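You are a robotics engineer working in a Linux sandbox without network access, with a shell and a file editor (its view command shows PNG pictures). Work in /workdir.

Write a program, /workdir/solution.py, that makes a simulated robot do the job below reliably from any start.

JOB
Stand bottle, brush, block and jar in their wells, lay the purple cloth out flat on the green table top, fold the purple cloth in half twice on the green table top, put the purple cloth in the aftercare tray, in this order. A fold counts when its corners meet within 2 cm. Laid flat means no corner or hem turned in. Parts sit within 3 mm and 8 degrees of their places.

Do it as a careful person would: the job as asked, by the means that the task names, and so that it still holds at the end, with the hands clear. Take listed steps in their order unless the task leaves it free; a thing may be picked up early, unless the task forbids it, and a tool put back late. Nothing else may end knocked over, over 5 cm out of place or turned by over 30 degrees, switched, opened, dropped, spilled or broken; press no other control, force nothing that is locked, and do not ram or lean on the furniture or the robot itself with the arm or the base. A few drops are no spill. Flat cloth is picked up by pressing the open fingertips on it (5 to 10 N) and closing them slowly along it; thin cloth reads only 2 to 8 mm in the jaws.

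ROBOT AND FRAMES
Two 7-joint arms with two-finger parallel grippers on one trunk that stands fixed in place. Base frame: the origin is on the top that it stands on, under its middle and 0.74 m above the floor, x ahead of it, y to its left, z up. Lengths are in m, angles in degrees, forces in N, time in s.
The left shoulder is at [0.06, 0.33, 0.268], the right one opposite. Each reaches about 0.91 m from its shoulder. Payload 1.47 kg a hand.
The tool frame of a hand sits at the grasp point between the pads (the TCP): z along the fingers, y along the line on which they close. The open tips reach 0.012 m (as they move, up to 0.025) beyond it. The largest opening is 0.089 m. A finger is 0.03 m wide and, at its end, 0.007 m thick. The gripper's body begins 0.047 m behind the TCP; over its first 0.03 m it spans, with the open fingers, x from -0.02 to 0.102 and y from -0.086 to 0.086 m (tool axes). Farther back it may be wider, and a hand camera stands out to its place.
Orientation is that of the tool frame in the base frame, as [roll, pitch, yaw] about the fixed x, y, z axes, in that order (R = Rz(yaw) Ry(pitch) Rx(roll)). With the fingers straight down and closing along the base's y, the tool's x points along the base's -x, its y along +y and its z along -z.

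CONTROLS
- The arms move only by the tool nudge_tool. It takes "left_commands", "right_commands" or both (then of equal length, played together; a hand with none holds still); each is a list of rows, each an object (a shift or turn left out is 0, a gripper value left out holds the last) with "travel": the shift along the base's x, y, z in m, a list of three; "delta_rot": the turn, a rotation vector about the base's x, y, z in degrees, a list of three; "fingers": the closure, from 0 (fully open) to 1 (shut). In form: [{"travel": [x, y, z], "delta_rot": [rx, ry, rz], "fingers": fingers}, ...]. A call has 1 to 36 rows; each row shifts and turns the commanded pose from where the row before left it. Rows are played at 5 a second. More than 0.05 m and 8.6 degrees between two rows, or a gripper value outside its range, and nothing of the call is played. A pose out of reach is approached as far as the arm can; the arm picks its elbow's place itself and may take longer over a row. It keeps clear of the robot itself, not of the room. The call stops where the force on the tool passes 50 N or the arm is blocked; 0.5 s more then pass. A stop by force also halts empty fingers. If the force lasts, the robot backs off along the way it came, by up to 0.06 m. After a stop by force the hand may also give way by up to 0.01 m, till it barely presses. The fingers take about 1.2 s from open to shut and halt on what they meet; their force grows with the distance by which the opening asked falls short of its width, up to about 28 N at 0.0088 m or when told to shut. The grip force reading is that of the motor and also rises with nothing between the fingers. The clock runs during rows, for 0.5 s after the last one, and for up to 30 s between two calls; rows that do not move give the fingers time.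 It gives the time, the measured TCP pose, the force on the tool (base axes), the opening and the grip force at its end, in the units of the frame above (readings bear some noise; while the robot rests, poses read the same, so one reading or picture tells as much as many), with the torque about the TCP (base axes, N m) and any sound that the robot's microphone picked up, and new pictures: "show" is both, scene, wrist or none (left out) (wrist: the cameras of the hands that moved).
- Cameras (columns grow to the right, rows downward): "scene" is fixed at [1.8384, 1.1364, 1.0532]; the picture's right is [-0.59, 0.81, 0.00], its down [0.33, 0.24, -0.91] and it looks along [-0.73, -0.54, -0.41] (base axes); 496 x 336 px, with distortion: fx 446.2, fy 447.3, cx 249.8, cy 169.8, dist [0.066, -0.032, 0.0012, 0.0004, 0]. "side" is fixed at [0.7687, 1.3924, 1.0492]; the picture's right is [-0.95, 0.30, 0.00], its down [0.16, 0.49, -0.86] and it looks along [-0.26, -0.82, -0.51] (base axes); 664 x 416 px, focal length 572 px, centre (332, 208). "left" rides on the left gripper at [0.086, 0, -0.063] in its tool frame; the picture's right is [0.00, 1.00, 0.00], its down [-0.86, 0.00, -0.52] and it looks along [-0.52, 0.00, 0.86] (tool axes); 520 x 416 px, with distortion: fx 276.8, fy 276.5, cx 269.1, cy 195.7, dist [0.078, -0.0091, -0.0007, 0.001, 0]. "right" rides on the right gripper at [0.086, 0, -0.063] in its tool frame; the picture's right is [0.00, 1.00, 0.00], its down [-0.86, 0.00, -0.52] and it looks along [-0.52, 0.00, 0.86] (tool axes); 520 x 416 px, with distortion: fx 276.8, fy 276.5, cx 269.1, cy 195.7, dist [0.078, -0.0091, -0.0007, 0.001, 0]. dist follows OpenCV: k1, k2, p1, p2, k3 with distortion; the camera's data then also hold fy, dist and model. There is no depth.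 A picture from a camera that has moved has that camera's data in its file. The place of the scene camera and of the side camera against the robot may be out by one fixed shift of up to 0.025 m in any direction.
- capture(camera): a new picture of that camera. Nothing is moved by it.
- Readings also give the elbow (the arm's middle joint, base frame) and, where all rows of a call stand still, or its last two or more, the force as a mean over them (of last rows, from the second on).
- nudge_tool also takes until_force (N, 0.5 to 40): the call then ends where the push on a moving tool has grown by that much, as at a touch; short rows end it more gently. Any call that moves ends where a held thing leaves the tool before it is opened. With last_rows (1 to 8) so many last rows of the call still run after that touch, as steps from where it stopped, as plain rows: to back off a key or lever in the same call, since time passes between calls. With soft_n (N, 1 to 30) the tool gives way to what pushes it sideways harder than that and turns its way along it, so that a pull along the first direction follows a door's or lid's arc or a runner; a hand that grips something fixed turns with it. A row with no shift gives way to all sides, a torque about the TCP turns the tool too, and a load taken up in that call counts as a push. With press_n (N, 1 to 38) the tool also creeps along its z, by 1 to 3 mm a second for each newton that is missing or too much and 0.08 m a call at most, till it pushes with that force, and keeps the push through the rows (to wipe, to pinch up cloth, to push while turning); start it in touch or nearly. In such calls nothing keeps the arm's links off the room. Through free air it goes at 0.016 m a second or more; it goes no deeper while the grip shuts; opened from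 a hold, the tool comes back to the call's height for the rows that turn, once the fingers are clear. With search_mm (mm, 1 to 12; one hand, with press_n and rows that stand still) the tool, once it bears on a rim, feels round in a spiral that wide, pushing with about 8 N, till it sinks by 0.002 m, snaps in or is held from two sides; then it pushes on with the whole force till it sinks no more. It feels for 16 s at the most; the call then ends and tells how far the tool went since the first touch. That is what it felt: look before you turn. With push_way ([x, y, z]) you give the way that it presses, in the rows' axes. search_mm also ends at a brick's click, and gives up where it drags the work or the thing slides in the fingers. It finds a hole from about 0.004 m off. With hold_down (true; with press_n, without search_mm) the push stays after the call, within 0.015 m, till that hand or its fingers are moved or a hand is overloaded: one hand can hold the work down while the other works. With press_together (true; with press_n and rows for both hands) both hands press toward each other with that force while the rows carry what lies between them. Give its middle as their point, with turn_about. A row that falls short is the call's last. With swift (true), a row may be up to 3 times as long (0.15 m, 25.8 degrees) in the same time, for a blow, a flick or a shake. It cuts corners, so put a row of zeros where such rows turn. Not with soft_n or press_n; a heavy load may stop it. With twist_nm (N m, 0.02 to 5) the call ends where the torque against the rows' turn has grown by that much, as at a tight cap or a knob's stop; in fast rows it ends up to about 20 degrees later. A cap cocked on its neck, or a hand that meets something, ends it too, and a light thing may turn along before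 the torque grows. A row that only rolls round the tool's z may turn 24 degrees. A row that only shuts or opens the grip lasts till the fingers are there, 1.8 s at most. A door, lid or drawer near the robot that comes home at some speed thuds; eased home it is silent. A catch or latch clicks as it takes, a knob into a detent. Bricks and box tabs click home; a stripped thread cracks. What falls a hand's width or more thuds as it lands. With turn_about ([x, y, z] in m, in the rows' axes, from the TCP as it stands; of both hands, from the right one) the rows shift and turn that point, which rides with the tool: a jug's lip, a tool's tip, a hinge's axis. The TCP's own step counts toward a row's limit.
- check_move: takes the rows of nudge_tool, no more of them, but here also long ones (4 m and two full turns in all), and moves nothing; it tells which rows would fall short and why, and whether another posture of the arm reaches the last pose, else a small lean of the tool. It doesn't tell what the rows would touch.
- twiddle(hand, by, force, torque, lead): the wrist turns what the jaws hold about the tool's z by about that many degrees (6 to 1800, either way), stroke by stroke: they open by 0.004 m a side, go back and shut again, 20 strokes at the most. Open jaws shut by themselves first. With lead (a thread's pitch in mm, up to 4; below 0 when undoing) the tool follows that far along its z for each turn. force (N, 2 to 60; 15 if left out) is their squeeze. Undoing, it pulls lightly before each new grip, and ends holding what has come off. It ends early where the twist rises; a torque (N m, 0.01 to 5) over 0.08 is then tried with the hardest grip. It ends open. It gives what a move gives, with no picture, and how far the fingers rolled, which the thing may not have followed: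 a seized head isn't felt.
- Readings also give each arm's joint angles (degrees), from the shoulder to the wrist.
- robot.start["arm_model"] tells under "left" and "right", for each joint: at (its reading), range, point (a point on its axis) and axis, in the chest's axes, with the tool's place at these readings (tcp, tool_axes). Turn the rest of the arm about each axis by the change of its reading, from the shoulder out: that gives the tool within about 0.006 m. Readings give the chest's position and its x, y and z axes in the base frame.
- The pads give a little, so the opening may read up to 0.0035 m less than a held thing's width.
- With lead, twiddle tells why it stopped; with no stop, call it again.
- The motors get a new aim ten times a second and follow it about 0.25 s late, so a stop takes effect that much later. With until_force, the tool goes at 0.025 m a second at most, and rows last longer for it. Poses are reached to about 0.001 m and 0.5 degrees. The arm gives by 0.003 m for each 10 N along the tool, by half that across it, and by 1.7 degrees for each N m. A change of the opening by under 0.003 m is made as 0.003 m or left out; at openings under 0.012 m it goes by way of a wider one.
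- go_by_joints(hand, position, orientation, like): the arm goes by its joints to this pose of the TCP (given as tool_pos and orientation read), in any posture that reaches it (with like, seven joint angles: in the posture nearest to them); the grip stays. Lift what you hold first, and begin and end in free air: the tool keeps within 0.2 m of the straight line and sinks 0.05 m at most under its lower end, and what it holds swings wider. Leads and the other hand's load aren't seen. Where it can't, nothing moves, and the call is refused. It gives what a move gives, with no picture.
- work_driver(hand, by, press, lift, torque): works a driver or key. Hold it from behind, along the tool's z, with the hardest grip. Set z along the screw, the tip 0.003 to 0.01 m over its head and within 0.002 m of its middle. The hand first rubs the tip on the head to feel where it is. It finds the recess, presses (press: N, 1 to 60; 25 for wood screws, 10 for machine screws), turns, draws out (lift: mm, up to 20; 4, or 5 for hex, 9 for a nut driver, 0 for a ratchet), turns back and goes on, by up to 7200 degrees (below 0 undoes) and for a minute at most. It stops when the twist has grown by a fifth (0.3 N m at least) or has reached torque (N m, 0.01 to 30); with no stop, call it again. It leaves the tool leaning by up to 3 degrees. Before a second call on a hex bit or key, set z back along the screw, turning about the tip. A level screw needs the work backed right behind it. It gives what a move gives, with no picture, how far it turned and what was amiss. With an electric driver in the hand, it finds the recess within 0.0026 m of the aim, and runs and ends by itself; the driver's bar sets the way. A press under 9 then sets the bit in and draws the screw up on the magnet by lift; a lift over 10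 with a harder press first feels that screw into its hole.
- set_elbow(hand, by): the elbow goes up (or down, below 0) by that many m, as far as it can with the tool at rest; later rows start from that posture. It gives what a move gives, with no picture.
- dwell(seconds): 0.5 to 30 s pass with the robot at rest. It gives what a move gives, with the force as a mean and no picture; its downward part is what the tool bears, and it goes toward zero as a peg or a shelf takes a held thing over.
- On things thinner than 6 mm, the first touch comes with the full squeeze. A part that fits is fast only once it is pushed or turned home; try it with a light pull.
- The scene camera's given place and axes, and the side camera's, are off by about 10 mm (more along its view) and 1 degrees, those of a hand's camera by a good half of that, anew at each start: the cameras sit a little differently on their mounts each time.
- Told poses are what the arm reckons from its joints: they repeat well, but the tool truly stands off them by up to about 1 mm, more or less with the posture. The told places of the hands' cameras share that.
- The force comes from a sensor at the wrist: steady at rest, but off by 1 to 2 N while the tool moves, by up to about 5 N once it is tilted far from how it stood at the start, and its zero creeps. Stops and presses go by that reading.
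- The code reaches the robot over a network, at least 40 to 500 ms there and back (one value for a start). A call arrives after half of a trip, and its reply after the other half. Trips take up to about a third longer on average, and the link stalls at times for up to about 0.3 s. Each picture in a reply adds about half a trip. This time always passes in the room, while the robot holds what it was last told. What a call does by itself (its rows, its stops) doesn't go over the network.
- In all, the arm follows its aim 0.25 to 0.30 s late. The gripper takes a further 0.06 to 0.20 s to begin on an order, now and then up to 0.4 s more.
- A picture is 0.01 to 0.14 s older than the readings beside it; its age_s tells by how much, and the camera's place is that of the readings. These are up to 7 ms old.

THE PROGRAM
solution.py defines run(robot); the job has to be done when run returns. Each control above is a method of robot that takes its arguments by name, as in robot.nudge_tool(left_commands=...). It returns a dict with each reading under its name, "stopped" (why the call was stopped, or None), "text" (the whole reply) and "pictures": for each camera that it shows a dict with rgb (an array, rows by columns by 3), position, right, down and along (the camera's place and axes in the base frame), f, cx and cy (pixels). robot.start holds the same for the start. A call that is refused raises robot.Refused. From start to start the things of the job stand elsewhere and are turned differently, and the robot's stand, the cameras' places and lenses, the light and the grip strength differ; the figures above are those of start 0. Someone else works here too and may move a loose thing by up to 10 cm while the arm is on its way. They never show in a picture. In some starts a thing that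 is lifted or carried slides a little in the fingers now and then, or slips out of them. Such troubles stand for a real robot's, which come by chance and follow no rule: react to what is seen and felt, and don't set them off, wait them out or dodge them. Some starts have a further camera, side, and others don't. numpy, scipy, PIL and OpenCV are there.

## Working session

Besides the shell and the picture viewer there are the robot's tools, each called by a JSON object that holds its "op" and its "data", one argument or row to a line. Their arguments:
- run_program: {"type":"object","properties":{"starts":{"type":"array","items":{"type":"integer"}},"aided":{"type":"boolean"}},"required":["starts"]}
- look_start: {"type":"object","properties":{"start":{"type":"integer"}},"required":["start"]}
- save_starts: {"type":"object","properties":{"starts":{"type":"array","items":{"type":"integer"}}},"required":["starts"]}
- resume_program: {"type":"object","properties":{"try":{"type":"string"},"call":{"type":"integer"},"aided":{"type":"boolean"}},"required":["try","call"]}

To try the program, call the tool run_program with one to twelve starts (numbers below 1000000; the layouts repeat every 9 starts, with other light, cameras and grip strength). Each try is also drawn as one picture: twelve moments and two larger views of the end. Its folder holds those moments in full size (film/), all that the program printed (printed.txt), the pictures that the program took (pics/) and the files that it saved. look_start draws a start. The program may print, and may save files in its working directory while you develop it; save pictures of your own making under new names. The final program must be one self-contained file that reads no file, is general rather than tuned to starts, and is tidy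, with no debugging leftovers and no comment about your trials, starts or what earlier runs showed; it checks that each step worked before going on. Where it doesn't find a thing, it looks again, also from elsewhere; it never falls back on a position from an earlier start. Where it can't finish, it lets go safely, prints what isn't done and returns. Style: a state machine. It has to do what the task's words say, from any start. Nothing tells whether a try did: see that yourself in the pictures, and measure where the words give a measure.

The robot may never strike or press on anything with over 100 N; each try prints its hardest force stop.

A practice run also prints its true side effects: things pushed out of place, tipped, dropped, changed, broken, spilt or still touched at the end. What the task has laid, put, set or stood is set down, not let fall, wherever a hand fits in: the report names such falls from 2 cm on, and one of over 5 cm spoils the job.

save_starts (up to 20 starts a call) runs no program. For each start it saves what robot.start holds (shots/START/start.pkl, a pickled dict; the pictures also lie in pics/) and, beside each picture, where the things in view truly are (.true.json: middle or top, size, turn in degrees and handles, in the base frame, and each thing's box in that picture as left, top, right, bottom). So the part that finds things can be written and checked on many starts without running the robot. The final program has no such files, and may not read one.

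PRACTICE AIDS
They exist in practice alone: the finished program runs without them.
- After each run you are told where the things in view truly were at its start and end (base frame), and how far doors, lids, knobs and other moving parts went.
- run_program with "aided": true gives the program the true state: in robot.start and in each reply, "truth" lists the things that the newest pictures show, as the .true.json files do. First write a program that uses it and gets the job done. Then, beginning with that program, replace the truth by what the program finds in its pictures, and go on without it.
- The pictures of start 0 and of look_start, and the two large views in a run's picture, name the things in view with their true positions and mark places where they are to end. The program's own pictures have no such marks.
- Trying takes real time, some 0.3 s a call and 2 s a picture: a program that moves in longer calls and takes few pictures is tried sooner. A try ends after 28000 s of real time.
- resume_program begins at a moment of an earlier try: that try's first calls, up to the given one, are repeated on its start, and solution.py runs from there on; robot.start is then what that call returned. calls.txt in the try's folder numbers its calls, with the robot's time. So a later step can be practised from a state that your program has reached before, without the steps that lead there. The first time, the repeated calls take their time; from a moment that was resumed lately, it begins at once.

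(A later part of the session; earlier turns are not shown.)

```bash
cd /workdir && wc -l src/*.py && cat src/m_job.py
```

```text
   128 src/a_head.py
   205 src/b_arm.py
   285 src/c_rig.py
   127 src/d_view.py
   225 src/e_shapes.py
   186 src/f_things.py
   116 src/g_plan.py
   100 src/h_cloth.py
   120 src/i_fold.py
   109 src/l_scene.py
   405 src/m_job.py
  2006 total
# ---------------------------------------------------------------- the job

class State(enum.Enum):
    SURVEY = enum.auto()
    FIND_PARTS = enum.auto()
    REACH_PART = enum.auto()
    GRIP_PART = enum.auto()
    CARRY_PART = enum.auto()
    SEAT_PART = enum.auto()
    CHECK_PART = enum.auto()
    PUT_BACK_PART = enum.auto()
    FIND_CLOTH = enum.auto()
    MAKE_ROOM = enum.auto()
    DRAW_CLOTH = enum.auto()
    LAY_FLAT = enum.auto()
    PULL_BACK = enum.auto()
    FOLD_ONCE = enum.auto()
    FOLD_TWICE = enum.auto()
    STOW_CLOTH = enum.auto()
    CHECK_TRAY = enum.auto()
    FINISH = enum.auto()
    DONE = enum.auto()


class Job:
    """The state machine.  Each state's method does its step and returns the next state."""

    def __init__(self, robot):
        self.rig, self.scene = Rig(robot), Scene()
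        self.visits = collections.Counter()
        self.transfer = self.gripped = self.cloth = self.folds = self.expected = None
        self.trailing = np.array([0, 1.0, 0])

    def run(self):
        state = State.SURVEY
        while state is not State.DONE:
            state = self.step(state)

    def step(self, state):
        self.visits[state] += 1
        if self.visits[state] > (3 if state in (State.LAY_FLAT, State.DRAW_CLOTH, State.FOLD_ONCE, State.FOLD_TWICE) else 14):
            return State.FINISH
        try:
            return getattr(self, state.name.lower())()
        except (Trouble, self.rig.robot.Refused) as trouble:
            print(f"{state.name}: {trouble}")
            if state is State.FINISH:
                return State.DONE
            if state in (State.CARRY_PART, State.SEAT_PART) and self.holds_part():
                return State.PUT_BACK_PART
            self.let_go()
            return State.SURVEY if state is State.SURVEY else State.FIND_PARTS if self.part else State.FIND_CLOTH

    def let_go(self):
        rig = self.rig
        for hand in HANDS:
            if rig.aim[hand].p[2] < rig.HIGH:
                rig.grip({hand: min(rig.opening(hand) + 0.012, MAX_OPENING)})
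                rig.play(rig.rows({hand: [rig.aim[hand].raised(0.1)]}, 0.1))

    @property
    def part(self):
        return next((part for part in PARTS if part not in self.scene.seated), None)

    def holds_part(self):
        return abs(self.rig.opening("right") - self.transfer.width) < 0.005

    # ------------------------------------------------------------ looking round

    def survey(self):
        """Look at the table from several sides, to find the trays and the cameras' true places."""
        rig, scene = self.rig, self.scene
        for hand, thing, point in (("left", WoodenTray, (0.32, 0.2)), ("right", Tray, (0.32, -0.27))):
            views = [rig.look_at(hand, point, 0.42, (0, 30, -30, 60, -60)),
                     rig.look_at(hand, point, 0.34)]
            pose = calibrate_on(views, thing)
            if not pose:
                raise Trouble(f"the {hand} camera's pictures of the tray do not agree")
            if thing is Tray:
                scene.tray = pose
            else:
                scene.board = pose
        scene.update_wells(views)
        return State.FIND_PARTS if scene.find_parts(views) or scene.seated else State.REACH_PART

    def see_tray(self):
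        """A picture of the aftercare tray from its far side, where no part hides another."""
        rig, scene = self.rig, self.scene
        for _ in range(3):
            before = scene.tray
            view = rig.look_at("right", before.apply((-0.04, 0, 0)), 0.3, (180, 200, 160), (0, -12, 12),
                               scene.obstacles())
            if not scene.update_tray([view]):
                scene.update_tray([rig.look_at("right", (0.33, -0.3), 0.42)])
            elif np.linalg.norm(scene.tray.p - before.p) < 0.03:
                return view
        raise Trouble("the aftercare tray is not to be seen")

    def find_parts(self):
        """See which parts stand in their wells, and look for the others from more and more places."""
        rig, scene = self.rig, self.scene
        views = [self.see_tray()]
        scene.update_wells(views)
        missing = [part for part in PARTS if part not in scene.seated]
        for point, height, yaws in (((0.36, -0.2), 0.4, (180, 210, 150)), ((0.33, -0.23), 0.36, (270, 240, 90)),
                                    ((0.4, -0.08), 0.36, (180, 150, 210)), ((0.25, -0.12), 0.36, (240, 210, 180))):
            if missing:
                views.append(rig.look_at("right", point, height, yaws))
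                scene.update_board(views)
                missing = scene.find_parts(views)
        if self.part in missing:
            raise Trouble(f"the {self.part.name} is not to be seen")
        return State.REACH_PART if self.part else State.FIND_CLOTH

    # ------------------------------------------------------------ the parts

    def reach_part(self):
        """Hover over the part and make sure that it still stands there."""
        rig, scene, part = self.rig, self.scene, self.part
        before = scene.loose[part]
        plan = plan_transfer(rig, part, before, part.seat(scene.tray), scene.obstacles(part))
        rig.travel("right", plan.hover, [plan.pick, *plan.way, plan.place, plan.place.raised(0.1)],
                   0.08, scene.obstacles(), plan.posture)
        now = scene.find_part([rig.look("right")], part)
        if not now:
            raise Trouble(f"the {part.name} is not where it was")
        shift = now.apply(part.corners.mean(0)) - before.apply(part.corners.mean(0))
        if np.linalg.norm(shift) > 0.005:
            return State.REACH_PART
        self.transfer = replace(plan, pick=plan.pick.shifted(shift))
        return State.GRIP_PART

    def grip_part(self):
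        rig, part, plan = self.rig, self.part, self.transfer
        rig.move({"right": [plan.hover]}, openings={"right": plan.width + 0.016}, rest=2)
        if rig.move({"right": [plan.pick]}, 0.025, rest=1, until_force=6):
            raise Trouble(f"the fingers met something on the way to the {part.name}")
        rig.grip({"right": plan.width - 0.012}, steps=3)
        if not self.holds_part():
            raise Trouble(f"the fingers did not close on the {part.name}")
        view = rig.look("right")
        held = foot_in_view(view, part, view.tool @ plan.grasp.inverse())
        self.transfer = replace(plan, grasp=held.inverse() @ view.tool)
        self.gripped = pose_in_hand(view, part, self.transfer.grasp.inverse())
        del self.scene.loose[part]
        return State.CARRY_PART

    def carry_part(self):
        rig, plan = self.rig, self.transfer
        rig.move({"right": plan.way[:1]}, 0.1)
        rig.move({"right": [*plan.way[1:], plan.place.raised(0.032)]}, 0.15, rest=2)
        return State.SEAT_PART

    def seat_part(self):
        """Line the part up with its well by a picture that shows both, and lower it in."""
        rig, scene, part, plan = self.rig, self.scene, self.part, self.transfer
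        if not self.holds_part():
            raise Trouble(f"the {part.name} has slipped out")
        view = rig.look("right")
        slide = pose_in_hand(view, part, self.gripped) @ self.gripped.inverse()
        held = slide @ plan.grasp.inverse()
        print('slide', held.p - plan.grasp.inverse().p, held.turn_to(plan.grasp.inverse()))
        if np.linalg.norm(held.apply(part.corners) - plan.grasp.local(part.corners), axis=1).max() < 0.003:
            held = plan.grasp.inverse()
        held = foot_in_view(view, part, view.tool @ held)
        if not scene.update_tray([view], [held.apply(part.corners)]):
            raise Trouble("the tray is not where it was")
        seat = scene.well_in_view(view, part, held)
        spin = bearing(held.R[:, 0]) if part.round else bearing(seat.R[:, 0])
        upright = turn(UP, wrap(spin - bearing(held.R[:, 0]), 180) + bearing(held.R[:, 0]))
        place = Pose(seat.p, upright) @ held.inverse() @ view.tool
        place = Pose(place.p + rig.aim["right"].p - view.tool.p, place.R)
        print('step', place.p - rig.aim['right'].p, rig.aim['right'].turn_to(place))
        rig.move({"right": [place.raised(0.028)]}, 0.05, rest=1)
        rig.move({"right": [place.raised(-0.004)]}, 0.02, until_force=5)
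        if rig.pose("right").p[2] > place.p[2] + 0.006:
            rig.play({"right": [{}] * 5}, press_n=6, search_mm=4, push_way=[0, 0, -1])
        if rig.pose("right").p[2] > place.p[2] + 0.006:
            rig.move({"right": [place.raised(0.032)]}, 0.05, rest=2)
            raise Trouble(f"the {part.name} does not go into its well")
        rig.grip({"right": plan.width + 0.008})
        rig.move({"right": [rig.aim["right"].raised(0.07)]}, 0.1, rest=1)
        return State.CHECK_PART

    def check_part(self):
        scene, part = self.scene, self.part
        views = [self.rig.look("right")]
        if not (scene.update_tray(views, [part.seat(scene.tray).apply(part.corners)]) and scene.sits_in_well(views, part)):
            return State.FIND_PARTS
        scene.seated.add(part)
        return State.REACH_PART if self.part in scene.loose else State.FIND_PARTS

    def put_back_part(self):
        """Set the held part down where it came from, so that the hand is free to look round."""
        rig, plan = self.rig, self.transfer
        way = [rig.aim["right"], *plan.way[::-1]]
        nearest = 1 + int(np.argmin([np.linalg.norm(pose.p - way[0].p) for pose in way[1:]]))
        rig.move({"right": way[nearest:]}, 0.1)
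        rig.move({"right": [plan.pick.raised(-0.004)]}, 0.025, until_force=5)
        self.let_go()
        return State.FIND_PARTS

    # ------------------------------------------------------------ the cloth

    def park(self, hand):
        place = np.array([0.4, 0.26 if hand == "left" else -0.41, 0.22])
        if np.linalg.norm(self.rig.aim[hand].p - place) > 0.02:
            self.rig.travel(hand, Pose(place, hand_axes(180)), obstacles=self.scene.obstacles())

    def see_cloth(self):
        """Get the whole cloth into one picture, looking where it should be and then elsewhere."""
        rig, scene = self.rig, self.scene
        places = [scene.board.p if self.expected is None else self.expected, (0.36, -0.13), (0.34, 0.2), (0.33, -0.3)]
        for attempt in range(7):
            if not places:
                break
            place = places.pop(0)
            hand, other = HANDS if place[1] > 0.05 else HANDS[::-1]
            self.park(other)
            view = rig.look_at(hand, (np.clip(place[0], 0.3, 0.42), place[1]), 0.39 + 0.01 * attempt,
                               obstacles=scene.obstacles())
            self.cloth = Patch.seen_in(view)
            if self.cloth and self.cloth.whole:
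                self.expected = self.cloth.middle
                return view
            if self.cloth:
                places.insert(0, self.cloth.middle)
        raise Trouble("the cloth is not to be seen")

    def find_cloth(self):
        """See how the cloth lies, and so what is to be done with it next."""
        scene = self.scene
        view = self.see_cloth()
        cloth, half = self.cloth, CLOTH_SIDE / 2
        scene.update_edge([view])
        scene.update_board([view])
        print('cloth', cloth.corners[:, :2].round(4).tolist(), cloth.sides, round(cloth.area / CLOTH_SIDE ** 2, 3),
              round(cloth.outline[:, 0].max() - scene.edge, 4))
        if cloth.is_rectangle(CLOTH_SIDE, CLOTH_SIDE, 0.008):
            self.folds = 0
            return State.FOLD_ONCE
        if self.folds in (0, 1) and cloth.is_rectangle(CLOTH_SIDE, half, 0.014):
            self.folds = 1
            return State.FOLD_TWICE
        if self.folds in (1, 2) and cloth.is_rectangle(half, half, 0.016):
            self.folds = 2
            return State.STOW_CLOTH
        self.folds = None
        if cloth.middle[1] > 0.05:
            return State.MAKE_ROOM
        if cloth.outline[:, 0].max() > scene.edge - 0.004 and cloth.sides[3] > 0.17:
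            return State.PULL_BACK
        return State.LAY_FLAT if cloth.hems(self.trailing) else State.DRAW_CLOTH

    def make_room(self):
        """Where the trays stand too close for the cloth, ease the wooden one's corner aside."""
        rig, scene = self.rig, self.scene
        spot, room = flat_spot(scene.obstacles(), scene.edge)
        print('spot', spot.p, bearing(spot.R[:, 0]), room)
        if room > 0.012:
            return State.DRAW_CLOTH
        board = Pose(scene.board.p, turn(UP, wrap(bearing(scene.board.R[:, 0]), 180)))
        end = np.sign(-board.R[1, 0])
        R = hand_axes(bearing(board.R[:, 0]) + 180)
        push = min(2 * (0.02 - room), 0.045)
        way = [tips_at(board.apply((0.135 * end, y, z)), R) for y, z in
               ((-0.125, 0.05), (-0.125, 0.005), (push - 0.108, 0.005), (push - 0.12, 0.005), (push - 0.12, 0.06))]
        self.park("right")
        rig.travel("left", way[0], way[1:], 0.0, scene.obstacles())
        rig.move({"left": way[1:2]}, 0.05, rest=3)
        rig.move({"left": way[2:3]}, 0.025, until_force=12)
        rig.move({"left": way[3:]}, 0.08)
        self.see_cloth()
        scene.update_board([rig.look("left")])
        return State.DRAW_CLOTH

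    def draw_cloth(self):
        """Pinch the middle of the cloth's right edge and draw it out onto the free table."""
        rig, scene, cloth = self.rig, self.scene, self.cloth
        spot, _ = flat_spot(scene.obstacles(), scene.edge)
        left, opening = np.array([0, 1.0, 0]), 0.032
        print('spot', spot.p, bearing(spot.R[:, 0]), _)

        def pinch_at(x):
            edge = cloth.outline[np.abs(cloth.outline[:, 0] - x) < 0.015]
            y = edge[edge[:, 1] < edge[:, 1].mean(), 1].max()
            return np.array([x, y + 0.004 + opening / 2, 0])

        def off_rim(point):
            pads = point + block_points((-0.015, 0.015), np.linspace(-1, 1, 5) * (opening / 2 + 0.008), (0.01,))
            return np.abs(Box(scene.board, WoodenTray.size).distance(pads * (1, 1, 0) + 0.009 * UP) + 0.0).min()

        def rim_room(point):
            pads = point + block_points((-0.015, 0.015), np.linspace(-1, 1, 5) * (opening / 2 + 0.008), (0,))
            beyond = (np.abs(scene.board.local(pads)[:, :2]) - np.array(WoodenTray.size[:2]) / 2).max(1)
            return np.abs(beyond + 0.005).min() - 0.005

        grips = [pinch_at(cloth.middle[0] - 0.012 + dx) for dx in np.arange(-0.06, 0.061, 0.005)]
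        grip = max(grips, key=lambda p: min(rim_room(p), 0.008) - 0.1 * abs(p[0] - cloth.middle[0] + 0.012))
        x = spot.p[0] + grip[0] - cloth.middle[0] + 0.008
        end = np.array([x, scene.tray.apply((x - scene.tray.p[0], 0.097, 0))[1] + 0.05, 0.004])
        end[1] = max(end[1], spot.p[1] - 0.13)
        print('draw', grip, rim_room(grip), end)
        R = hand_axes(180)
        way = [tips_at(p, R) for p in (grip + 0.035 * UP, grip + 0.05 * UP, at_height(0.4 * end + 0.6 * grip, 0.06),
                                       end + (0, 0.06, 0.036), end)]
        self.park("right")
        rig.travel("left", way[0], way[1:], opening, scene.obstacles())
        rig.pinch(["left"], left)
        rig.move({"left": way[1:]}, 0.1, rest=2)
        rig.stroke(["left"], opening, -left, 5, press_n=3)
        rig.move({"left": [rig.aim["left"].raised(0.06)]}, 0.08)
        self.expected, self.trailing = spot.p, left
        return State.FIND_CLOTH

    def lay_flat(self):
        """Take the cloth by two corners, let it hang, and sweep it out till that hem hangs over the table's edge."""
        rig, scene = self.rig, self.scene
        spot, _ = flat_spot(scene.obstacles(), scene.edge)
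        hems = self.cloth.hems(self.trailing)[:3]
        paths = rig.bring_both((paths for a, b in hems for paths in ways_to_hold(laying_bars(a, b, spot))),
                               HEM_PINCH, scene.obstacles())
        inward = unit(sum(path[2].p - path[1].p for path in paths.values()) * (1, 1, 0))
        rig.move({hand: path[1:2] for hand, path in paths.items()}, rest=1)
        rig.pinch(HANDS, inward)
        rig.carry({hand: path[2:7] for hand, path in paths.items()})
        rig.carry({hand: path[7:] for hand, path in paths.items()})
        rig.stroke(HANDS, 0.05, spot.R[:, 0], 4)
        rig.move({hand: [rig.aim[hand].shifted((0.01, 0, 0.06))] for hand in HANDS}, 0.08)
        self.expected, self.trailing = spot.p, -spot.R[:, 0]
        return State.FIND_CLOTH

    def pull_back(self):
        """Press on the near corners and slide the cloth back onto the table, which smooths its far hem."""
        rig, scene, corners = self.rig, self.scene, self.cloth.corners
        spot, _ = flat_spot(scene.obstacles(), scene.edge)
        paths = rig.bring_both(ways_to_hold(pulling_bars(corners[3], corners[0], spot)), 0.003, scene.obstacles())
        rig.move({hand: path[1:2] for hand, path in paths.items()}, rest=1)
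        rig.slide({hand: path[3] for hand, path in paths.items()})
        self.expected = spot.p
        return State.FIND_CLOTH

    def fold_once(self):
        """Lift the flat cloth by its middle line, so that its halves meet, and lay them down together."""
        rig, scene, corners = self.rig, self.scene, self.cloth.corners
        near, far = corners[[0, 3]].mean(0), corners[[1, 2]].mean(0)
        length = np.linalg.norm(far - near)
        crease = np.array([scene.edge + OVERHANG - 0.004 - length / 2, self.cloth.middle[1] + 0.105, 0])
        bars = halving_bars(near, far, crease)
        paths = rig.bring_both(ways_to_hold(bars, HANDS), HEM_PINCH, scene.obstacles())
        rig.move({hand: path[1:2] for hand, path in paths.items()}, rest=1)
        rig.pinch(HANDS)
        rig.carry({hand: path[2:4] for hand, path in paths.items()})
        rig.carry({hand: path[4:] for hand, path in paths.items()})
        rig.stroke(HANDS, 0.03, np.array([0, 1.0, 0]), 3)
        rig.move({hand: [rig.aim[hand].shifted((0, 0.02, 0.05))] for hand in HANDS}, 0.06)
        return State.FIND_CLOTH

    def fold_twice(self):
        """Scoop up the strip's end where it overhangs the table, and turn it over like a page."""
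        rig, scene, corners = self.rig, self.scene, self.cloth.corners
        along = unit(corners[1] + corners[2] - corners[0] - corners[3])
        length = (corners[1] - corners[0]) @ along * along
        moves = {hand: page_turn(hand, near + length + (0, 0.014 * side, 0), near + (0, 0.009 * side - 0.003, 0), scene.edge)
                 for hand, near, side in (("right", corners[0], 1), ("left", corners[3], -1))}
        rig.bring_both([{hand: sum(parts, []) for hand, parts in moves.items()}], 0.003, scene.obstacles())
        come, shut, arc, away = ({hand: parts[k] for hand, parts in moves.items()} for k in range(4))
        rig.move({hand: path[1:2] for hand, path in come.items()}, openings=dict.fromkeys(HANDS, MAX_OPENING), rest=3)
        rig.move({hand: path[2:4] for hand, path in come.items()}, 0.05, rest=1)
        rig.move({hand: path[4:] for hand, path in come.items()}, 0.03, rest=1)
        rows = rig.rows(shut, 0.1)
        for hand in HANDS:
            for row, opening in zip(rows[hand], np.linspace(MAX_OPENING, 0, len(rows[hand]) + 1)[1:]):
                row["fingers"] = closure(opening)
        rig.play({hand: played + [{}] * 2 for hand, played in rows.items()})
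        print('scooped', [rig.opening(hand) for hand in HANDS])
        rig.carry(arc)
        rig.stroke(HANDS, 0.05, np.array([-1.0, 0, 0]), 5)
        rig.move({hand: path[1:] for hand, path in away.items()}, 0.08)
        return State.FIND_CLOTH

    def stow_cloth(self):
        """Pinch the folded cloth at its crease and lay it into the tray's compartment."""
        rig, scene, corners = self.rig, self.scene, self.cloth.corners
        way = stowing_way(corners[1], corners[2], scene.tray)
        rig.travel("right", way[0], way[1:], PACKET_PINCH, scene.obstacles())
        rig.pinch(["right"], unit(np.cross(UP, corners[2] - corners[1])))
        rig.carry({"right": way[1:-1]}, 0.06)
        rig.stroke(["right"], 0.02, -scene.tray.R[:, 1], 3)
        rig.move({"right": [rig.aim["right"].raised(0.1)]}, 0.06)
        self.expected = scene.tray.p
        return State.CHECK_TRAY

    def check_tray(self):
        view = self.see_tray()
        self.cloth = cloth = Patch.seen_in(view, Tray.floor + 0.004)
        print('cloth', cloth.corners[:, :2].round(4).tolist(), cloth.sides, round(cloth.area / CLOTH_SIDE ** 2, 3))
        return State.FINISH

    def finish(self):
        return State.DONE


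def run(robot):
    Job(robot).run()
```

```bash
cd /workdir && cat src/i_fold.py src/h_cloth.py
```

```text
# ---------------------------------------------------------------- ways of the hands with the cloth

TIP = 0.0255
HEM_PINCH = 0.036


def tips_at(point, R):
    """The pose that puts the shut fingertips at the point."""
    return Pose(np.asarray(point, float) - TIP * R[:, 2], R)


def bar_paths(bars, first, yaws):
    """Each hand's poses at the ends of a bar, given as rows of (middle, bearing, roll, length).

    The hand `first` has the end from which the bearing runs; the roll points the fingers to its right.
    """
    second = HANDS[1 - HANDS.index(first)]
    return {hand: [tips_at(middle + end * length / 2 * heading(angle),
                           turn(heading(angle), -roll) @ hand_axes(angle + yaw))
                   for middle, angle, roll, length in bars]
            for hand, end, yaw in zip((first, second), (-1, 1), yaws)}


def ways_to_hold(bars, firsts=("left",)):
    """The paths for a bar, with each hand's camera facing either way along it."""
    return (bar_paths(bars, first, yaws) for first in firsts for yaws in ((180, 180), (0, 180), (180, 0), (0, 0)))


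def flat_spot(obstacles, edge):
    """Where the cloth can be swept out with the most room at its sides, and that room."""
    half = CLOTH_SIDE / 2
    border = block_points(np.linspace(-half - 0.05, half, 34), (-half, half), (0.005,))
    best = (-np.inf, None, 0.0)
    for y, yaw in itertools.product(np.arange(-0.22, -0.03, 0.003), range(-12, 13, 2)):
        reach = half * (np.cos(np.radians(yaw)) + abs(np.sin(np.radians(yaw))))
        spot = Pose(np.array([edge - 0.018 - reach, y, 0]), turn(UP, yaw))
        room = min(box.distance(spot.apply(border)).min() for box in obstacles)
        merit = min(room, 0.035) - 0.0007 * abs(yaw) - 0.05 * abs(y + 0.13)
        best = max(best, (merit, spot, room), key=lambda entry: entry[0])
    return best[1:]


def laying_bars(a, b, spot):
    """From a pinch at the ends of the hem a-b, up till the cloth hangs free, and out over the table's edge."""
    inward = np.cross(unit(b - a), UP)
    middle, span = (a + b) / 2 + (0.004 + HEM_PINCH / 2) * inward, np.linalg.norm(b - a) - 0.022
    end = bearing(spot.R[:, 0]) - 90
    twist = wrap(bearing(b - a) - end)
    twist = twist if abs(twist) < 115 else wrap(twist + 180)
    pinch = [(middle + z * UP, end + twist, 0, span) for z in (0.15, 0.012)]
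    lift = [(middle + 0.02 * inward + 0.05 * UP, end + twist, 0),
            (0.7 * spot.apply((0, 0, 0.2)) + 0.3 * at_height(middle, 0.2), end + 0.75 * twist, 0),
            (spot.apply((-0.02, 0, 0.28)), end + 0.2 * twist, 15)]
    sweep = [(-0.09, 0.28, 28), (-0.165, 0.26, 35), (-0.129, 0.215, 32), (-0.009, 0.12, 15),
             (0.091, 0.04, 0), (0.172, 0.01, 0)]
    return pinch + [(*bar, span - 0.004) for bar in lift + [(spot.apply((u, 0, z)), end, roll) for u, z, roll in sweep]]


def pulling_bars(left, right, spot):
    """From fingertips on the near corners of a cloth that overhangs the far edge, back to the spot."""
    span, start = np.linalg.norm(right - left) - 0.044, bearing(right - left)
    middle = (left + right) / 2 + 0.013 * heading(start + 90)
    return ([(middle + z * UP, start, 0, span) for z in (0.15, 0.012, 0.001)]
            + [(spot.apply((0.013 - CLOTH_SIDE / 2, 0, 0.001)), bearing(spot.R[:, 0]) - 90, 0, span + 0.002)])


def halving_bars(near, far, crease):
    """From a pinch at both ends of the cloth's middle line, up, and out toward the left to the crease's place."""
    middle, start, span = (near + far) / 2, bearing(far - near), np.linalg.norm(far - near) - 0.022
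    lift = [(middle + z * UP, start, 0, span) for z in (0.15, 0.012, 0.15)]
    sweep = [(-0.215, 0.145, 12), (-0.21, 0.118, 20), (-0.16, 0.1, 25), (-0.07, 0.045, 25),
             (-0.01, 0.015, 25), (0, 0.005, 25)]
    return lift + [(crease + (0, y, z), 0, roll, span) for y, z, roll in sweep]


SCOOP_ROLL, SCOOP_LEAN, OVERHANG = 32, 13, 0.014


def scoop_pose(point, hand, roll, opening):
    """The pose, leaning off the other hand, that puts the inner edge of the far fingertip at the point."""
    R = turn((0, 1, 0), roll) @ hand_axes(270 if hand == "left" else 90, -SCOOP_LEAN)
    outward = R[:, 1] * np.sign(R[0, 1])
    return Pose(point - (tip_reach(opening) + 0.0015) * R[:, 2] - opening / 2 * outward, R)


def page_turn(hand, far, near, edge):
    """Poses that rise under the hem that overhangs the edge at `far`, shut on it, and turn it over onto `near`."""
    brink = np.array([edge, far[1], 0])
    scoop = [(0.03, 0.17), (0.03, 0.02), (0.03, -0.031), (0.007, -0.031), (0.003, -0.004), (-0.001, 0.007), (-0.005, 0.009)]
    come = [scoop_pose(brink + (x, 0, z), hand, SCOOP_ROLL - 14 * (z > 0.1), MAX_OPENING) for x, z in scoop]
    shut = [scoop_pose(brink + (-0.005 - 0.008 * share ** 2, 0, 0.009), hand, SCOOP_ROLL,
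                       MAX_OPENING + share * (0.003 - MAX_OPENING)) for share in np.linspace(0, 1, 9)[1:]]
    held = brink + (-0.013, 0, 0.009)
    laid = near + (far[0] - edge + 0.019, 0, 0.017)
    arc = [scoop_pose(held + share * (laid - held) + z * UP, hand, SCOOP_ROLL - (SCOOP_ROLL + 5) * min(1, 1.4 * share), 0.003)
           for share, z in ((0.15, 0.035), (0.35, 0.072), (0.55, 0.083), (0.79, 0.074), (0.9, 0.045), (0.968, 0.018), (1, 0))]
    return come, shut, arc, [arc[-1].shifted((x, 0, z)) for x, z in ((-0.024, 0), (-0.024, 0.04), (0.06, 0.11))]


PACKET_PINCH, PACKET_BITE = 0.032, 0.02


def stowing_way(right, left, tray):
    """From a pinch at the folded cloth's crease, between those corners, round to face the tray and over its rim."""
    def crease_at(point, angle, roll=0):
        return tips_at(point, turn(heading(angle + 90), roll) @ hand_axes(angle + 90))

    def compartment(y, z):
        return tray.apply((Tray.compartment_x + 0.005, y, z))

    start, end = bearing(left - right) - 90, bearing(tray.R[:, 0]) - 90
    crease, outward = (right + left) / 2, heading(start)
    middle = crease - 0.07 * outward
    pinch = [crease_at(crease + (PACKET_PINCH / 2 - PACKET_BITE) * outward + 0.03 * UP, start, 6),
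             crease_at(middle + 0.047 * outward + 0.02 * UP, start)]
    pivot = [crease_at(middle + share ** 2 * (compartment(0.24, 0) - middle) + 0.05 * heading(angle)
                       + 0.03 * np.sin(np.pi * share) * outward + 0.02 * UP, angle)
             for share in (0.25, 0.5, 0.75, 1) for angle in [start + share * (end - start)]]
    over = [crease_at(compartment(y, z), end) for y, z in ((0.13, 0.045), (0.03, 0.05), (-0.03, 0.035), (-0.053, 0.013))]
    return pinch + pivot + over + [over[-1].raised(0.1)]
# ---------------------------------------------------------------- the cloth's outline

CLOTH_SIDE = 0.277
BLUR = 0.004  # what the rounding of its corners in a picture takes off a side


@dataclass(frozen=True, eq=False)
class Patch:
    """The cloth as one picture shows it: its outline on the table, counterclockwise, 2 mm a point."""
    outline: np.ndarray
    whole: bool

    @staticmethod
    def seen_in(view, z=0.002):
        purple = cv2.morphologyEx((view.labels == PURPLE).astype(np.uint8), cv2.MORPH_OPEN, np.ones((3, 3)))
        mask = cv2.dilate(purple, np.ones((5, 5))) & (view.tint[..., 1] > 0.22)
        mask = cv2.resize(cv2.GaussianBlur(mask * 255.0, (0, 0), 0.7), None, fx=2, fy=2) > 110
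        contours = cv2.findContours(mask.astype(np.uint8), cv2.RETR_EXTERNAL, cv2.CHAIN_APPROX_NONE)[0]
        for contour in sorted(contours, key=cv2.contourArea, reverse=True)[:3]:
            pixels = contour[:, 0] / 2 - 0.25
            ring = view.on_plane(np.vstack([pixels, pixels[:1]]), z) * (1, 1, 0)
            area = cv2.contourArea(ring[:, :2].astype(np.float32), oriented=True)
            if abs(area) > 0.003 and over_table(ring).mean() > 0.3:
                ring = ndimage.gaussian_filter1d(ring[::int(np.sign(area))], 1.5, axis=0, mode="wrap")
                run = np.r_[0, np.cumsum(np.linalg.norm(np.diff(ring, axis=0), axis=1))]
                outline = np.stack([np.interp(np.arange(0, run[-1], 0.002), run, axis) for axis in ring.T], 1)
                near = pixels[:, None] + block_points((-4, 4), (-4, 4), (0,))[:, :2]
                return Patch(outline, not (view.label_at(near) == HIDDEN).any())
        return None

    @property
    def area(self):
        return cv2.contourArea(self.outline[:, :2].astype(np.float32))

    @property
    def middle(self):
        return (self.outline.min(0) + self.outline.max(0)) / 2

    @property
    def corners(self):
        """The outermost points toward the near right, far right, far left and near left."""
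        angle = wrap(cv2.minAreaRect(self.outline[:, :2].astype(np.float32))[2], 90)
        diagonals = np.array([heading(angle + k) for k in (-135, -45, 45, 135)])
        return self.outline[(self.outline @ diagonals.T).argmax(0)]

    @property
    def sides(self):
        """The lengths of the right, far, left and near side."""
        return np.linalg.norm(np.roll(self.corners, -1, 0) - self.corners, axis=1)

    def covers(self, points):
        """How far inside the outline each point lies."""
        ring = self.outline[:, :2].astype(np.float32)
        return np.array([cv2.pointPolygonTest(ring, (float(x), float(y)), True) for x, y, _ in points])

    def is_rectangle(self, length, width, tolerance):
        """Whether it is an even rectangle of that length along x and that width, with all its corners."""
        corners = self.corners
        diagonals = np.linalg.norm(corners[:2] - corners[2:], axis=1)
        quad = cv2.contourArea(corners[:, :2].astype(np.float32))
        length, width = length - BLUR, width - BLUR
        return (np.abs(self.sides - (length, width, length, width)).max() < tolerance
                and np.abs(diagonals - np.hypot(length, width)).max() < 1.3 * tolerance
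                and abs(self.area - quad) < tolerance * (length + width) / 2)

    def hems(self, facing):
        """Pairs of corners with a whole side of the cloth between them, the likeliest first.

        A side is likelier the cleaner it is, and the more it looks along `facing`.
        Going from the first corner to the second, the cloth lies on the right.
        """
        ring = self.outline
        back, ahead = unit(np.roll(ring, 10, 0) - ring), unit(np.roll(ring, -10, 0) - ring)
        sharp = np.sum(back * ahead, 1) - 2 * (np.cross(ahead, back)[:, 2] < 0)
        tips = np.flatnonzero((sharp == ndimage.maximum_filter1d(sharp, 17, mode="wrap")) & (sharp > -0.65))
        found = []
        for i, j in itertools.permutations(tips, 2):
            edge = np.roll(ring, -i, 0)[:(j - i) % len(ring) + 1]
            length, inward = np.linalg.norm(ring[j] - ring[i]), np.cross(UP, unit(ring[j] - ring[i]))
            flaw = (abs(length - CLOTH_SIDE) + 0.5 * np.abs((edge - ring[i]) @ inward).max()
                    + 0.015 * (abs(sharp[i]) + abs(sharp[j])) + 0.008 * (1 + inward @ facing))
            if flaw < 0.09 and 0.17 < length < CLOTH_SIDE + 0.015:
                found.append((flaw, ring[j], ring[i]))
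        print('hems', [(round(f, 3), a[:2].round(3).tolist(), b[:2].round(3).tolist()) for f, a, b in sorted(found, key=lambda entry: entry[0])[:3]])
        return [ends for _, *ends in sorted(found, key=lambda entry: entry[0])]


class TableEdge:
    """The table's far edge, along the y axis of its pose."""

    @staticmethod
    def outline(view, pose):
        return Portion(TableEdge.Top, low=(-0.001, -0.2, -1), high=(1, 0.2, 1)).outline(view, pose)

    class Top:
        @staticmethod
        def outline(view, pose):
            return visible_samples(view, pose, rectangle(0.05, 0.21, 0)[[0, 1, 3, 2]] - (0.05, 0, 0), (1, 1, 1), PURPLE)
```

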